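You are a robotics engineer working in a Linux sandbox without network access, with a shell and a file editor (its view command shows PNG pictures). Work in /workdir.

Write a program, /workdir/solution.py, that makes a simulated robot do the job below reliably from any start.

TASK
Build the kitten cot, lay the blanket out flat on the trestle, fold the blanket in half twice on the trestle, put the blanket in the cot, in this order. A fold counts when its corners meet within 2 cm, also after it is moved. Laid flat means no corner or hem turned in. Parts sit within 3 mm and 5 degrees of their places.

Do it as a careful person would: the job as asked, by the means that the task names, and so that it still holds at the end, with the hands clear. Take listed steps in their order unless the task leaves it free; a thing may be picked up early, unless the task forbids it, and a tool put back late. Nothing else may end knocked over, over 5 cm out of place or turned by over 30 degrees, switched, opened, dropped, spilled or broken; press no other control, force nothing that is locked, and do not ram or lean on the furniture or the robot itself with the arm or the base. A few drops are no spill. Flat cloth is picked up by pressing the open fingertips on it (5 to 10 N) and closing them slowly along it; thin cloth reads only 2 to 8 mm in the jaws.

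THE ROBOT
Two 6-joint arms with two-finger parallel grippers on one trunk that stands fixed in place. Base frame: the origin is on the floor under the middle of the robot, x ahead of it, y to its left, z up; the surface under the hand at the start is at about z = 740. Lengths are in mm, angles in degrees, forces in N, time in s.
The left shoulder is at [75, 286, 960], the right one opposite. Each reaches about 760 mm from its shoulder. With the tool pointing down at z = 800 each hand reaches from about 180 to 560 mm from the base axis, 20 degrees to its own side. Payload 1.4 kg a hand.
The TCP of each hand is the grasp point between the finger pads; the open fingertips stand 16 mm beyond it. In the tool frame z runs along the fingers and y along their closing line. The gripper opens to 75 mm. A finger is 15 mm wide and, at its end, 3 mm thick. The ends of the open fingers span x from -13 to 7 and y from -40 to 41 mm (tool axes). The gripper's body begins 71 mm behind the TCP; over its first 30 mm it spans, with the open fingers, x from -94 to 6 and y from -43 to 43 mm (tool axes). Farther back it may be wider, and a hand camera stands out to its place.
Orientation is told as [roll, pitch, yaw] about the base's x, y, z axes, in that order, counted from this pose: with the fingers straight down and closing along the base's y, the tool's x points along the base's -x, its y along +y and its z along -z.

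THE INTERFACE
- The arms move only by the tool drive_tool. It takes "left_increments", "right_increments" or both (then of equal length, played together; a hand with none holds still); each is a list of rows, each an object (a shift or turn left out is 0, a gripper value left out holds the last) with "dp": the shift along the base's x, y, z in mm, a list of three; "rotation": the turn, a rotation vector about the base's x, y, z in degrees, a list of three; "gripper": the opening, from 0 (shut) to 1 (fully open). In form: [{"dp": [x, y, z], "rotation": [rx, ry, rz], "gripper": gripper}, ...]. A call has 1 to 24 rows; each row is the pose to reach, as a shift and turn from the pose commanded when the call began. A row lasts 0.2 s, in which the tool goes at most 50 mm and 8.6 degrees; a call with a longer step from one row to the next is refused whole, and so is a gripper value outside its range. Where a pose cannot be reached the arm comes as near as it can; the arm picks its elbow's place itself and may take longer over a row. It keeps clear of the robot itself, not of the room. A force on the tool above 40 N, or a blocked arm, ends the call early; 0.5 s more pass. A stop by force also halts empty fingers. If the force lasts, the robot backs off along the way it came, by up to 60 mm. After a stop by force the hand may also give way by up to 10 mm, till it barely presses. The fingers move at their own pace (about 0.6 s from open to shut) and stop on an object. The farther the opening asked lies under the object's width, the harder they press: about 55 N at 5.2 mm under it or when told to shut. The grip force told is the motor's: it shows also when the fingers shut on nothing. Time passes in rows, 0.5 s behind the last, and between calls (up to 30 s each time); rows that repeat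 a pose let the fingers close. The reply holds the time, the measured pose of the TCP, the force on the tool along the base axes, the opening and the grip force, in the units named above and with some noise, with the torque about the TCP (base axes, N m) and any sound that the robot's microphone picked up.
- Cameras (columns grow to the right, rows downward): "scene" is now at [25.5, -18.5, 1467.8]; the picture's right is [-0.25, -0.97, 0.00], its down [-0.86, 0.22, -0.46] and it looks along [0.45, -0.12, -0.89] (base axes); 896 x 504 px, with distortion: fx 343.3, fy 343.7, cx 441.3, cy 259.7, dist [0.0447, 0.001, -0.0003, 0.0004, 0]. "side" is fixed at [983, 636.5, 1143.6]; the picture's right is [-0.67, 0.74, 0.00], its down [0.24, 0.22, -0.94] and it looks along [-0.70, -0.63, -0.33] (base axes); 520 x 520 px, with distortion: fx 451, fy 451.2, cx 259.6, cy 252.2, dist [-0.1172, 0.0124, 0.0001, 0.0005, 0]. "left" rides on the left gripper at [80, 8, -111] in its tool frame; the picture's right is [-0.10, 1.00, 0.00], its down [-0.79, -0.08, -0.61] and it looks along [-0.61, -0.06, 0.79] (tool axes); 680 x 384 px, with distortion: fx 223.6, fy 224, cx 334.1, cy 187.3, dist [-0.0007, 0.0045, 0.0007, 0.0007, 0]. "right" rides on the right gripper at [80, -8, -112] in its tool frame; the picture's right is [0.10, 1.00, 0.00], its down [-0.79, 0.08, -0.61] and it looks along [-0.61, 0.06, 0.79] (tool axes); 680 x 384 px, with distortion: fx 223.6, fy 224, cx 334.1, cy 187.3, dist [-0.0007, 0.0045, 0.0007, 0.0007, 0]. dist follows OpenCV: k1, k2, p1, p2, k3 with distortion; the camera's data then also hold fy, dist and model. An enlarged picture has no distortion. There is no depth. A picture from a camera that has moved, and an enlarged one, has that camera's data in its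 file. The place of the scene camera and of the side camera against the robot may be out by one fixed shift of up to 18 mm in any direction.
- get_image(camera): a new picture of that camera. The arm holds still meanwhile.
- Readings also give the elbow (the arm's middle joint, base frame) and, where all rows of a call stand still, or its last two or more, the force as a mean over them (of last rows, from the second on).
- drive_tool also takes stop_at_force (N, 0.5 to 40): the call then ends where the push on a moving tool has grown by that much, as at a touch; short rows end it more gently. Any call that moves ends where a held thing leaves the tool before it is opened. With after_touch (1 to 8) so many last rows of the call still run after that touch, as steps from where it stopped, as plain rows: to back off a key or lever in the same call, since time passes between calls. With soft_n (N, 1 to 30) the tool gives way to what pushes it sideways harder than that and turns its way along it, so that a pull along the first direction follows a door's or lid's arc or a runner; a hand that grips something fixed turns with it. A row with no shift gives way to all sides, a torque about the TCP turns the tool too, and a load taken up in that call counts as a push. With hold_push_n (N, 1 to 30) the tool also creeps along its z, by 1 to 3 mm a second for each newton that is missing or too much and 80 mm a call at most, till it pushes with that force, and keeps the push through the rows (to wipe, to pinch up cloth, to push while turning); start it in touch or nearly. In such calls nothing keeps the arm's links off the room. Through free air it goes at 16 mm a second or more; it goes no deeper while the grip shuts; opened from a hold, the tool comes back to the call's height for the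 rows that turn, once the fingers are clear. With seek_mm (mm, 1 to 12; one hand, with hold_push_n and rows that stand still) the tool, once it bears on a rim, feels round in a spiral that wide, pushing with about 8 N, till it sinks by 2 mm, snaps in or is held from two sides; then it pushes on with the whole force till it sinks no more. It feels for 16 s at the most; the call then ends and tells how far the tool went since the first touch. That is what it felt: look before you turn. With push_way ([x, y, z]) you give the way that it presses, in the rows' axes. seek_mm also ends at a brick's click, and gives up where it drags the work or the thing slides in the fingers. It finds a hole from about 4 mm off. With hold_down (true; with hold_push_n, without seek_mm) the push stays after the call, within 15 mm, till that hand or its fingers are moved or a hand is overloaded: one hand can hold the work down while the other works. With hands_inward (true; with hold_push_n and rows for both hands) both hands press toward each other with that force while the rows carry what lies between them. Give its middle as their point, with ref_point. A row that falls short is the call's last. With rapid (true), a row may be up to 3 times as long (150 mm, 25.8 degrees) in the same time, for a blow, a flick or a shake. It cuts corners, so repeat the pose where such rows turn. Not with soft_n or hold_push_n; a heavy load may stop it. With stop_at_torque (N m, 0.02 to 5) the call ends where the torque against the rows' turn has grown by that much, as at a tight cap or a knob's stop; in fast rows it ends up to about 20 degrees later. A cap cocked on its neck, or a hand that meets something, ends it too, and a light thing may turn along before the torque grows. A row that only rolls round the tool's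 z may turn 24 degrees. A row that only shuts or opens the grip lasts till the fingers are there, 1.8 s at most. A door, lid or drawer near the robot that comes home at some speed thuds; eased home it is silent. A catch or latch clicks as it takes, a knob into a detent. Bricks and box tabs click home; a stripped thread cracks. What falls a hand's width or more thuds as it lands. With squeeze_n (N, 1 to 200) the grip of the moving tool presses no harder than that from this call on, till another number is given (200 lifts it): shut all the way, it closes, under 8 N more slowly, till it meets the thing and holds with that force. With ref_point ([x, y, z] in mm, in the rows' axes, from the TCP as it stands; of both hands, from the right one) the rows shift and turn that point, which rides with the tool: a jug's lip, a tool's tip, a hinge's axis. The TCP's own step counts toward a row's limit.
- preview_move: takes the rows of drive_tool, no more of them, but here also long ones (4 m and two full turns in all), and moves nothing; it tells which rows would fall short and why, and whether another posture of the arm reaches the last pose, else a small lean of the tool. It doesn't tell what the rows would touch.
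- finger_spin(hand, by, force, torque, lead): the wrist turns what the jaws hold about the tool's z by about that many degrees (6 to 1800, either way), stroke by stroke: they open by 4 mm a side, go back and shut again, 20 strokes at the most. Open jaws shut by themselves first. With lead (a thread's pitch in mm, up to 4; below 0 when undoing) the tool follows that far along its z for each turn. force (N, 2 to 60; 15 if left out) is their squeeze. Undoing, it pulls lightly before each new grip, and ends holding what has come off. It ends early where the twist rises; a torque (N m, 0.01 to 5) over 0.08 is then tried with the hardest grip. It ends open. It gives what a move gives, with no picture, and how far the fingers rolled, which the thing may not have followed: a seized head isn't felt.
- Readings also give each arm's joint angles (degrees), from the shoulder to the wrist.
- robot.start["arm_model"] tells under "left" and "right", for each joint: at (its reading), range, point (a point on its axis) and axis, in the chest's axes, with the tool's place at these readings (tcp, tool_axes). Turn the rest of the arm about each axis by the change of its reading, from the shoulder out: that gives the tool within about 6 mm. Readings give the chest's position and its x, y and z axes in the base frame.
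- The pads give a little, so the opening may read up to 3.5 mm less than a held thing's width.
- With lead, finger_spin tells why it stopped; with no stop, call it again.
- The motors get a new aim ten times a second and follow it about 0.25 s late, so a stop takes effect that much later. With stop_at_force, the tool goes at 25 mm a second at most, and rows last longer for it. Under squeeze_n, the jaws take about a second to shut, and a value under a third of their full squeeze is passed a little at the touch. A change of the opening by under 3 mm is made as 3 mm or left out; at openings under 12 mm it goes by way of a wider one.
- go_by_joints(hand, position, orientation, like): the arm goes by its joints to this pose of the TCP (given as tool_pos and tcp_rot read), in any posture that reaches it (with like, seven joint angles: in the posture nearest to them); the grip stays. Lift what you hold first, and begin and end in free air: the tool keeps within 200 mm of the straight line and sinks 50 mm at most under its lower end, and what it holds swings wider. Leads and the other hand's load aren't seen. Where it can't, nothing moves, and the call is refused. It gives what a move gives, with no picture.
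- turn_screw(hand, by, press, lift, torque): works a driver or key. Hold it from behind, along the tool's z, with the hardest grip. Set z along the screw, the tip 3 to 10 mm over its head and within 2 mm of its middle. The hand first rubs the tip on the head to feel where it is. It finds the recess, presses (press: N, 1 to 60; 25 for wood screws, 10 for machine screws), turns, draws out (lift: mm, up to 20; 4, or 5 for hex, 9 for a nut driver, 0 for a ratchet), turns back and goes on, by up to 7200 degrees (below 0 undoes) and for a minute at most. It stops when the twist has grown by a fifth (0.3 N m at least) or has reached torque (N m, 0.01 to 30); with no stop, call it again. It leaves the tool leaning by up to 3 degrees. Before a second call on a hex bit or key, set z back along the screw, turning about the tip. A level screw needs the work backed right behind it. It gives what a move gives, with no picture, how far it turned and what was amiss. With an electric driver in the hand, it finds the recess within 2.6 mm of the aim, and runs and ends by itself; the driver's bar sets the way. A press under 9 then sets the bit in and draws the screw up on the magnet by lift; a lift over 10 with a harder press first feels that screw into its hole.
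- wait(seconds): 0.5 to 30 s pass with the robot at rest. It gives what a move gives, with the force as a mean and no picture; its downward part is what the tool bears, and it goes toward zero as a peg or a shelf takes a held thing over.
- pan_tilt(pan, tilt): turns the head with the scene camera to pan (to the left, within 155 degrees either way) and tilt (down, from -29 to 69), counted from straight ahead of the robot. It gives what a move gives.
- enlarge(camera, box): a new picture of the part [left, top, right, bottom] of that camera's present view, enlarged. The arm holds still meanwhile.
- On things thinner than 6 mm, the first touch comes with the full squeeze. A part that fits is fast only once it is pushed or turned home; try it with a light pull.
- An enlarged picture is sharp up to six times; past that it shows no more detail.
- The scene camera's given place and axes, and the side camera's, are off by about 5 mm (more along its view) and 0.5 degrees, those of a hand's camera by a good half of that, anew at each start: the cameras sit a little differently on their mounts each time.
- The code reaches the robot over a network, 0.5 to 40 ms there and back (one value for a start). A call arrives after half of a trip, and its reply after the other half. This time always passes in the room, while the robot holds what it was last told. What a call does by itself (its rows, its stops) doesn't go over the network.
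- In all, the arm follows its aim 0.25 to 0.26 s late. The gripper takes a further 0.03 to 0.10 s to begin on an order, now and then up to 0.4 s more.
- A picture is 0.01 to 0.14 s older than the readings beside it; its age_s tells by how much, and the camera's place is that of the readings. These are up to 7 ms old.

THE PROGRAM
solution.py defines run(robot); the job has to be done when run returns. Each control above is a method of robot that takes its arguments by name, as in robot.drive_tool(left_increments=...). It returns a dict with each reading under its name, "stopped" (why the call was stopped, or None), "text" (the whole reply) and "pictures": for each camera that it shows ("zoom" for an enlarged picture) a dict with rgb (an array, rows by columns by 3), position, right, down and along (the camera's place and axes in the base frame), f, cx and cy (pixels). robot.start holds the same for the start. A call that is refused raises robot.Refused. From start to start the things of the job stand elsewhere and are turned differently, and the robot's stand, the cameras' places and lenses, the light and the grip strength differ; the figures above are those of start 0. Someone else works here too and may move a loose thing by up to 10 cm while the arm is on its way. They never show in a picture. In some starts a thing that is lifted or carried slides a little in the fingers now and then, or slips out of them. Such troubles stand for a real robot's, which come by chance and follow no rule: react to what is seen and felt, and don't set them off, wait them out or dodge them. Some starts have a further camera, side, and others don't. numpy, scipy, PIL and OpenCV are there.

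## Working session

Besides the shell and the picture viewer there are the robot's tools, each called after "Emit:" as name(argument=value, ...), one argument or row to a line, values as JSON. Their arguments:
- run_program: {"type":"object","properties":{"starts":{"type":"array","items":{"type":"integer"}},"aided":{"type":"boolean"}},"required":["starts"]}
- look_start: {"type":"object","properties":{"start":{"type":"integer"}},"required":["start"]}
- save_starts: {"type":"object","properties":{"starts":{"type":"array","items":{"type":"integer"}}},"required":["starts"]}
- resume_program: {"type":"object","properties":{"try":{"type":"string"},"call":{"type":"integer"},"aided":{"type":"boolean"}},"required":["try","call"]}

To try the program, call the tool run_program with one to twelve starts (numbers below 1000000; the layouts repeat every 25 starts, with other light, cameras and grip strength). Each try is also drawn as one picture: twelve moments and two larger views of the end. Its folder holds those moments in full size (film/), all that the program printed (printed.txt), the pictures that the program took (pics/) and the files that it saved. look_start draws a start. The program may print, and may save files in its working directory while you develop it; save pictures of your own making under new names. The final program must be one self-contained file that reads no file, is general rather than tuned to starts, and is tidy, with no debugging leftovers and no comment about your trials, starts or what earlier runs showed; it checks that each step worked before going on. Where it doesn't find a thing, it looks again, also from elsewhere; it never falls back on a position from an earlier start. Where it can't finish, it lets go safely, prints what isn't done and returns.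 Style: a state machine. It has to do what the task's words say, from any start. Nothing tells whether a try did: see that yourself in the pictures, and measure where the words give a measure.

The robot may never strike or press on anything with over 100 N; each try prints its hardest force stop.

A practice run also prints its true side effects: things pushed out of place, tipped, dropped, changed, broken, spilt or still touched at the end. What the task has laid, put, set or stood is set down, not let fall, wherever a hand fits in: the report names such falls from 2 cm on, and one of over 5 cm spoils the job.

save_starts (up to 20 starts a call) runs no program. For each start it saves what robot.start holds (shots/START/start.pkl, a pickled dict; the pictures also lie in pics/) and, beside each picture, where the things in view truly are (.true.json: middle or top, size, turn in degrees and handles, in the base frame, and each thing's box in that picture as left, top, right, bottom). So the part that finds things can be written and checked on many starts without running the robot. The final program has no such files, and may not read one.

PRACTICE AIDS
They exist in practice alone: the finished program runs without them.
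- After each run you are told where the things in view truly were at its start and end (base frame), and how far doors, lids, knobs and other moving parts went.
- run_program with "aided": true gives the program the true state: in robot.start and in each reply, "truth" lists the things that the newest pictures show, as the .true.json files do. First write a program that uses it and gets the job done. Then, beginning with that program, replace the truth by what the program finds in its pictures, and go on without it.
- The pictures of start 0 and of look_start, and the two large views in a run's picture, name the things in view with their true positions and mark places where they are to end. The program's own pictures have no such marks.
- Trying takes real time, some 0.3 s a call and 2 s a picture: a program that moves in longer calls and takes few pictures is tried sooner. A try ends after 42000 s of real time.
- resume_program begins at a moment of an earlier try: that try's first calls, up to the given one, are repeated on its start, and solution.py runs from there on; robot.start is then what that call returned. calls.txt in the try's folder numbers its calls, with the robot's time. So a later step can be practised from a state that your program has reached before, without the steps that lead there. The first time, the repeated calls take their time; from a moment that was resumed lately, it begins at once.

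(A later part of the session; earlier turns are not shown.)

View /tmp/m.png

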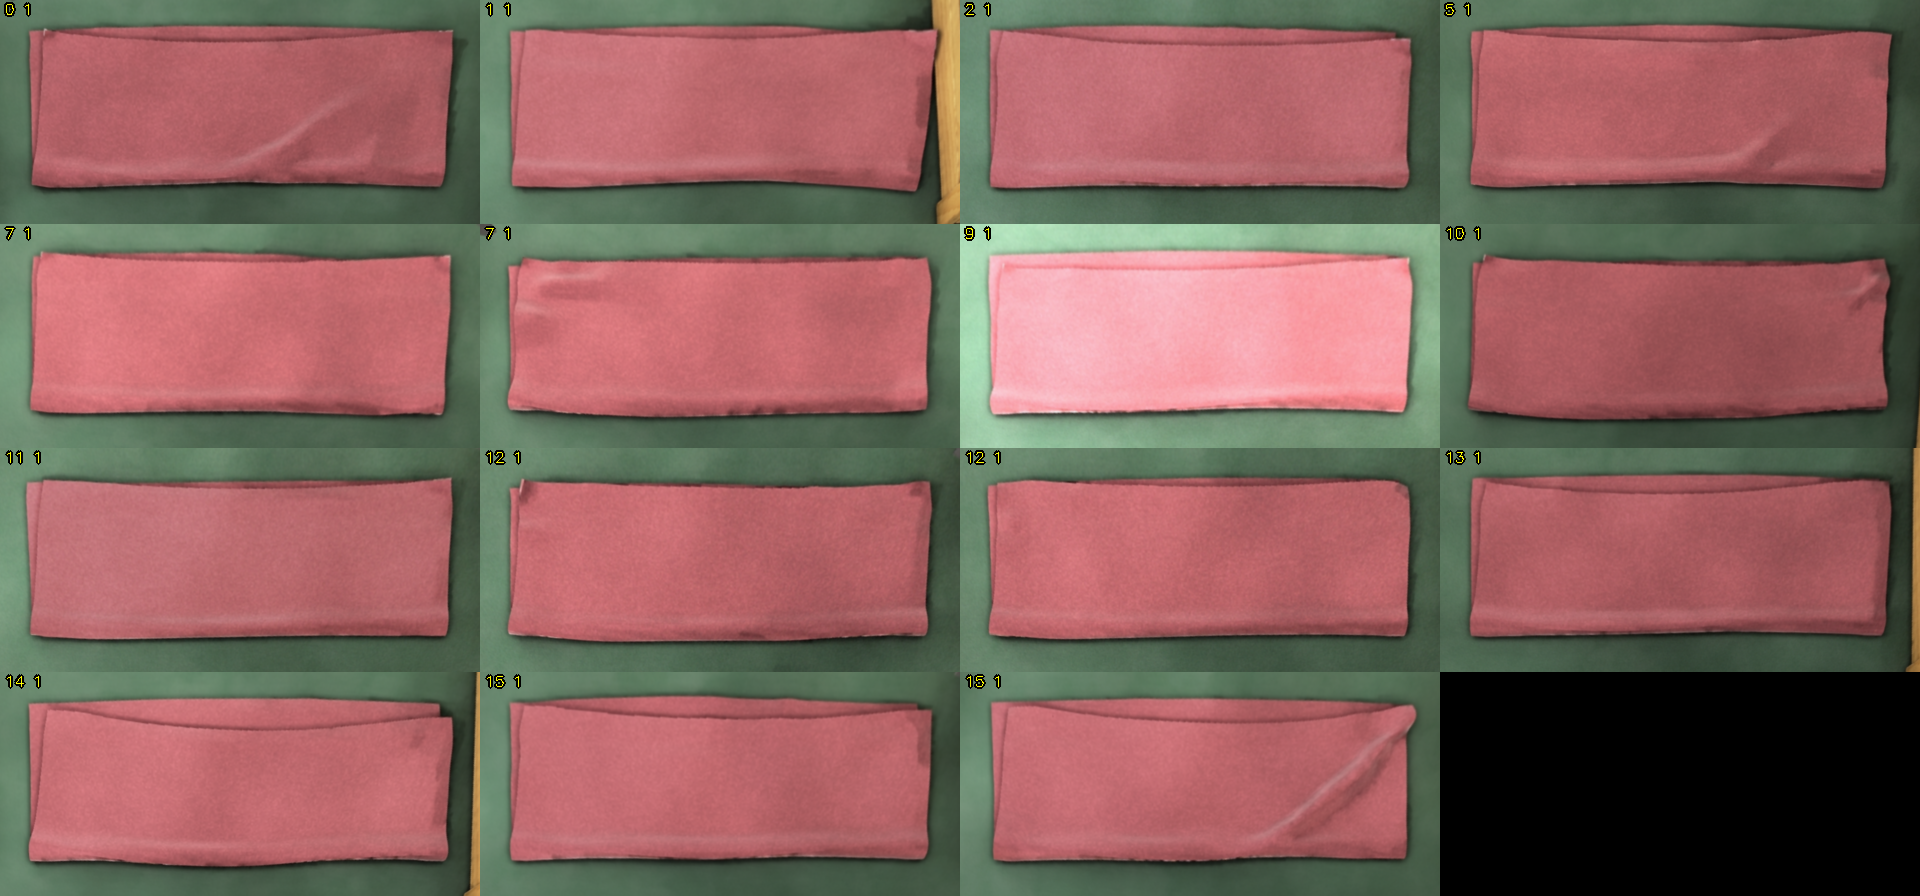

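```bash
cd /workdir && wc -l src/*.py && cat src/i_fold.py
```

```text
   207 src/a_base.py
   222 src/b_shapes.py
    79 src/c_room.py
   255 src/d_rig.py
   461 src/e_survey.py
   114 src/f_reach.py
   487 src/g_build.py
   396 src/h_cloth.py
   263 src/i_fold.py
   218 src/j_job.py
  2702 total


# ---------------------------------------------------------------- folding

Q = dict(deep=37, lead={1: (-15, -5, 0), -1: (4, -5, 0)}, lead2={1: (7, 3, 0), -1: (-3, -5, 0)}, inset=18, splay=45, nod=30, narrow=0, short=26, drag=20, low=22, aside=3, gap=36, tilt=30, stroke=15)


def rectangle(outline, way):
    """Where the four sides of an outline meet, counter-clockwise from the near right as seen along a heading."""
    points = outline.points[:, :2]
    box = cv2.boxPoints(cv2.minAreaRect(points.astype(np.float32))).astype(float)
    box = np.array([box[np.argmax(unit(box - box.mean(0)) @ toward(way + angle)[:2])] for angle in (-135, -45, 45, 135)])

    def side(start, end, across):
        run, inset = (points - start) @ unit(end - start), (points - start) @ unit(across - start)
        near = points[(inset < 50) & (run > 35) & (run < 120)]
        if len(near) < 10:
            raise Trouble("the blanket doesn't lie as a rectangle")
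        x, y, *point = cv2.fitLine(near.astype(np.float32), cv2.DIST_HUBER, 0, 0.01, 0.01).ravel()
        return -y, x, np.dot((-y, x), point)

    lines = np.array([(side(corner, before, after), side(corner, after, before))
                      for before, corner, after in zip(np.roll(box, 1, 0), box, np.roll(box, -1, 0))])
    return np.array([at_height(np.linalg.solve(pair[:, :2], pair[:, 2]), TABLE_Z) for pair in lines])


def misfit(outline, way, size):
    """By how many mm an outline's sides miss a size, and by how many it strays from sharp corners and fair sides."""
    if abs(outline.area / np.prod(size) - 1) < 0.2:
        with contextlib.suppress(Trouble):
            corners = rectangle(outline, way)
            sides = np.roll(corners, -1, 0) - corners
            dents = np.abs(np.cross(unit(sides), outline.points[:, None] - corners)[..., 2]).min(1)
            gaps = norm((outline.points[:, None] - corners)[..., :2]).min(0)
            trace("misfit", norm(sides), dents.max(), gaps)
            return np.abs(norm(sides) - np.tile(size, 2)).max(), max(dents.max() / 2, gaps.max())
    return np.inf, np.inf


class Fold:
    """The way of the hands that bring one edge of the lying blanket over onto the opposite one.

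    corners run counter-clockwise from the right end of the edge that is lifted, as seen along the fold;
    sides tells for each hand whether it takes the left end (1) or the right one (-1).
    On its way up, the edge draws the rest of the blanket after it by a drag.
    """

    def __init__(self, outline, corners, sides, layers, drag):
        self.outline, self.sides, self.layers, self.drag = outline, sides, layers, drag
        run = corners[[1, 2]].mean(0) - corners[[0, 3]].mean(0)
        self.way, self.length = heading(run), norm(run)
        self.starts = {hand: corners[(3 + 3 * side) // 2] for hand, side in sides.items()}
        self.ends = {hand: corners[(3 + side) // 2] for hand, side in sides.items()}
        self.flaps = dict.fromkeys(sides, 19 + 4 * layers)
        self.nips = {hand: corner_nip(self.starts[hand], self.way - 45 * side, Q["deep"] if loose else 38 + 6 * layers, step=P["step"] * loose).facing(self.way)
                     for hand, side in sides.items() for loose in [layers > 1 and side > 0]}

    def point(self, hand, corners, run, up):
        """The fingers at a crease gather more cloth, so they come down farther in."""
        inset = Q["inset"] + 22 * (corners is self.ends and self.layers > 1 > self.sides[hand])
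        return corners[hand] + turn(EZ, self.way) @ (run, -self.sides[hand] * inset, up)

    def station(self, hand, point, share, **options):
        """The fingers turn from the hanging cloth to the lying one as the share of it that lies grows."""
        side = self.sides[hand]
        care = (np.array([0.4, 0.15, 0.25]) + 0.5 * (share == 1)) * (1.4 ** side if self.layers > 1 else 1)
        return Station(point, self.way + Q["splay"] * side * share, -Q["nod"] * share, care, sway=-25 * side * (1 - share), **options)

    def tug(self):
        return {hand: [Station(self.point(hand, self.starts, 6, 24), nip.closing, care=(0.6, 0.3, 0.6), margin=4, give=15)]
                for hand, nip in self.nips.items()}

    def lift(self):
        lying, stations = self.length / 2 + 25, {}
        line = self.length - self.drag - lying - 42
        for hand, flap in self.flaps.items():
            free = self.length - flap
            high = np.interp(lying, *trailing(free, np.linspace(0, free - 1, 50)))
            course = [(12 + line / 4, 0.4 * high), (0.6 * line, 0.75 * high), (line, high), (line + 10, free - lying + 35)]
            stations[hand] = [self.station(hand, self.point(hand, self.starts, *stop), 0, give=30) for stop in course]
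            stations[hand][-1].shown = np.concatenate([np.linspace(*self.ends.values(), 3) - (self.drag + back) * toward(self.way) for back in (0, 30, 90)])
        return stations

    def descent(self, drag=0.0):
        stations = {}
        for hand, flap in self.flaps.items():
            free = self.length / 2 - flap
            course = [(*trailing(free, share * free, 0.25), share) for share in (0, 0.15, 0.4, 0.65)] + [(free, 11, 1)]
            stations[hand] = [self.station(hand, self.point(hand, self.ends, run - drag - self.length / 2, up + 6 * self.layers), share,
                                           opening=20, margin=4, give=0) for run, up, share in course]
        return stations

    def course(self):
        return {hand: self.lift()[hand][2:] + row[2::2] for hand, row in self.descent(self.drag).items()}

    def slide(self, hand, outline, drag):
        """How the corner that a hand is to meet has slid."""
        offsets = self.ends[hand] - self.outline.points
        return outline.follow(self.outline, (norm(offsets) < 260) & (offsets @ toward(self.way) < 160), shift(-drag * toward(self.way)))

    def gauge(self, hand, outline, hold):
        """Measures the flap in a hand by how far the taut cloth reaches from it."""
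        with contextlib.suppress(Unseen):
            end = apply(self.slide(hand, outline, 18), self.ends[hand])
            flap = (self.ends[hand] - self.starts[hand] - end + hold) @ toward(self.way)
            self.flaps[hand] += 0.4 * self.layers * (np.clip(flap, 12, 55) - self.flaps[hand])
        trace("flap", hand, self.flaps[hand], flap=(self, hand, outline, hold))

    def aim(self, outline, leads):
        """Follows the corners that are to be met; a hidden one is taken to have slid like the other."""
        slides = {}
        for hand in HANDS:
            with contextlib.suppress(Unseen):
                slides[hand] = self.slide(hand, outline, self.drag)
                slides.setdefault(OTHER[hand], slides[hand])
        if not slides:
            raise Unseen("too little of the blanket's hem is in sight")
        self.way += np.mean([heading(slide[:3, 0]) for slide in slides.values()])
        self.ends = {hand: apply(slides[hand], self.ends[hand]) + turn(EZ, self.way) @ leads[side] for hand, side in self.sides.items()}


class Transfer:
    """The way of the hands that carry the folded blanket by the ends of its open long edge and lay it across the cot.

    The right hand scoops up the four corners while the left one pins the layers behind them.
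    """

    def __init__(self, outline, corners):
        way, rim = heading(corners[[0, 3]].mean(0) - corners[1:3].mean(0)), outline.picture.raised(outline.points, TABLE_Z + 12)
        low, high = np.percentile(rim @ turn(EZ, way), (5, 95), 0)
        self.start, self.length = frame(turn(EZ, way)) @ shift(low[0], (low[1] + high[1]) / 2, TABLE_Z), high[0] - low[0]
        self.inward, self.hanging = way - 45, self.length - 35
        self.corner = chord(rim, self.inward, 20)[0] - 20 * toward(self.inward)
        self.pin = self.corner + (P["scoop"] + Q["gap"]) * toward(self.inward)
        self.nips = {"left": Squeeze(rim, way + 45).facing(way),
                     "right": corner_nip(self.corner, self.inward, P["scoop"], care=(1, 2, 4), step=P["rise"])}
        self.nips["right"].follow = P["follow"]
        self.holds = {hand: apply(inverse(self.start), nip.point + nip.slide) for hand, nip in self.nips.items()}

    def overreach(self):
        """By how much, and which way, the four corners lie too far off for the scoop."""
        reach = at_height(self.corner - 55 * toward(self.inward) - ARM_BASE["right"], 0)
        return norm(reach) - 475, unit(reach)

    def bed(self, cot):
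        """Where in the cot the held edge is to lie."""
        return min((cot @ frame(turn(EZ, way)) @ shift(10 - self.length / 2, -Q["aside"], COT_FLOOR) for way in (-90, 90)), key=lambda bed: bed[0, 0])

    def strain(self, cot):
        """How far the hands must stretch, huddle up to the body or turn, to lay the blanket in a cot that stands so."""
        bed = self.bed(cot)
        points = apply(bed, [[(run, hold[1], 0) for run in (self.length, 30)] for hold in self.holds.values()])
        reach = norm((points - [[ARM_BASE[hand]] for hand in self.holds])[..., :2])
        return (((np.maximum(reach - 560, 0) / 50) ** 2 + (np.maximum(270 - points[..., 0], 0) / 25) ** 2).sum()
                + ((heading(-bed[:3, 0]) + 12) / 15) ** 2)

    def stations(self, place, course):
        """Near the ground, the fingers turn so that the corners can fall flat from them."""
        way, stations = heading(place[:3, 0]), {hand: [] for hand in HANDS}
        for run, up in course:
            low = np.clip(1.3 - up / 100, 0, 1)
            left, right = apply(place, [(run, self.holds["left"][1] + Q["narrow"], max(up, 34)), (run, self.holds["right"][1] - Q["narrow"], up)])
            options = dict(margin=2, give=30 * (low == 0))
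            stations["left"].append(Station(left, way - 45, 0, (0.3, 0.15, 0.2 + 0.15 * low), opening=20 + 20 * low, **options))
            stations["right"].append(Station(right, way - 45 * low, Q["tilt"] * low, (0.7, 0.4, 0.6), opening=20, sway=35 * (low - 1), **options))
        return stations

    def peel(self):
        return self.stations(self.start, [(100, 110)])

    def lift(self, cot):
        rise = self.stations(self.start, [(0.6 * self.length, self.hanging - 20), (0.6 * self.length, self.hanging + 110)])
        over = self.stations(self.bed(cot), [(0.6 * self.length, self.hanging + 85), (self.length + Q["drag"], self.hanging + 55)])
        return {hand: rise[hand] + over[hand] for hand in HANDS}

    def descent(self, cot):
        course = [trailing(self.hanging, share * self.hanging) for share in (0.01, 0.2, 0.4, 0.6, 0.75)]
        course = [(self.length + Q["drag"] - run, up) for run, up in course if up > Q["low"] + 10]
        return self.stations(self.bed(cot), course + [(Q["short"], Q["low"])])

    def course(self, cot):
        """The stations that decide how to take hold; the right hand's camera is to be on the outside."""
        stations = {hand: self.lift(cot)[hand][1::2] + self.descent(cot)[hand][2:3] + self.descent(cot)[hand][-1:] for hand in HANDS}
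        stations["right"][-1].flips = (0,)
        return stations

    def vacated(self):
        """The patch of the trestle that comes into view as the four corners are lifted off it."""
        patch = block(np.arange(6, 40, 2), np.arange(-30, 31, 2), [3])
        return self.corner + patch[np.abs(patch[:, 1]) < patch[:, 0]] @ turn(EZ, self.inward).T


class Folder:
    """Folds the flat blanket twice and lays it in the cot."""

    def __init__(self, cloth):
        self.cloth, self.rig, self.scene = cloth, cloth.rig, cloth.scene

    def fold(self, folds, leads):
        """Makes the easiest of some folds; leads tell how far the corners are to land from those that are seen."""
        cloth, rig = self.cloth, self.rig
        fold = min(folds, key=lambda fold: cloth.effort(fold.nips, fold.course())) if folds[1:] else folds[0]
        trace("fold", fold.sides, fold.ends)
        cloth.take(fold.nips, fold.course())
        cloth.carry(fold.tug(), pace=0.3)
        outline = cloth.look()
        for hand in HANDS:
            fold.gauge(hand, outline, tip(rig.pose(hand)))
        cloth.carry(fold.lift(), pace=0.4)
        fold.aim(cloth.look(), leads)
        cloth.lower(cloth.plan(fold.descent(), cloth.flips)[0],
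                    {hand: (1 - side * (fold.layers - 1)) / 2 for hand, side in fold.sides.items()})
        trace("stage", stage=(cloth, fold), keep_at=(self, fold))
        cloth.let_go({hand: 15 * toward(fold.way + 45 * side) for hand, side in fold.sides.items()})

    def fold_once(self, outline, corners):
        """Folds the near half onto the far one, which it first draws within reach of both hands."""
        crease, back = (corners[[0, 3]] + corners[[1, 2]]) / 2, unit(corners[0] - corners[1])
        nearest = np.interp(corners[3, 1], (250, 300), (305, 255))
        drag = max(drag for drag in range(30, 221, 5) if drag == 30 or (self.scene.on_table(crease + drag * back, 45).all()
                                                                        and (crease + drag * back)[:, 0].min() > nearest))
        self.fold([Fold(outline, corners, {"left": 1, "right": -1}, 1, drag)], Q["lead"])

    def fold_twice(self, outline, corners):
        drag = np.clip(-40 - corners[1, 1], 30, LONG / 2 - 15)
        self.fold([Fold(outline, np.roll(corners, 1, 0), {"left": side, "right": -side}, 2, drag) for side in (1, -1)], Q["lead2"])

    def draw_near(self, transfer):
        """Slides the folded blanket toward the right arm; the soft arm trails its command by some way."""
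        excess, away = transfer.overreach()
        with self.cloth.pinned("left", transfer.pin + 15 * toward(transfer.inward), transfer.inward):
            self.rig.move({"left": shift(-(excess + 25) * away) @ self.rig.goal["left"]}, pace=0.3)

    def tuck_in(self, transfer):
        """Lays the folded blanket in the cot; tells where in the cot its four corners are."""
        cloth, rig, cot = self.cloth, self.rig, self.scene.cot
        for hand, flip in cloth.plan(approaches(transfer.nips, transfer.course(cot)))[1].items():
            transfer.nips[hand].flips = (flip,)
        with cloth.pinned("left", transfer.pin, transfer.inward):
            cloth.take({"right": transfer.nips["right"]})
        picture = rig.close_up(transfer.vacated(), 90, "right")
        left_behind = sample(colour_masks(picture)["cloth"].astype(np.float32), picture.pixels(transfer.vacated())).mean()
        trace("taken", left_behind, tuck=cloth, marked=(picture, transfer.vacated()))
        if left_behind > 0.15:
            cloth.carry({"right": transfer.stations(transfer.start, [(Q["short"], Q["low"])])["right"]}, pace=0.4)
            raise Trouble("a layer of the blanket was left behind")
        cloth.take({"left": transfer.nips["left"]})
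        cloth.carry(transfer.peel(), pace=0.4)
        trace("peeled", tuck=cloth)
        cloth.carry(transfer.lift(cot), pace=0.4)
        rig.stay(HANDS, bias=rig.sag(HANDS, 0.7), rows=4)
        trace("over", tuck=cloth, keep_at=(self, transfer))
        return self.lay_in(transfer)

    def lay_in(self, transfer):
        cloth, rig, cot = self.cloth, self.rig, self.scene.cot
        cloth.carry(transfer.descent(cot), pace=0.4)
        trace("laid", tuck=cloth)
        cloth.let_go({"right": Q["stroke"] * toward(heading(transfer.bed(cot)[:3, 0]) + 135)})
        cloth.flips = {}
        rig.stay(["left"], {"left": (10, 75)}, rows=6, more=True)
        rig.move({"left": shift(90 * EZ) @ rig.goal["left"]}, pace=0.4)
        return apply(inverse(cot) @ transfer.bed(cot), transfer.holds["right"])
```

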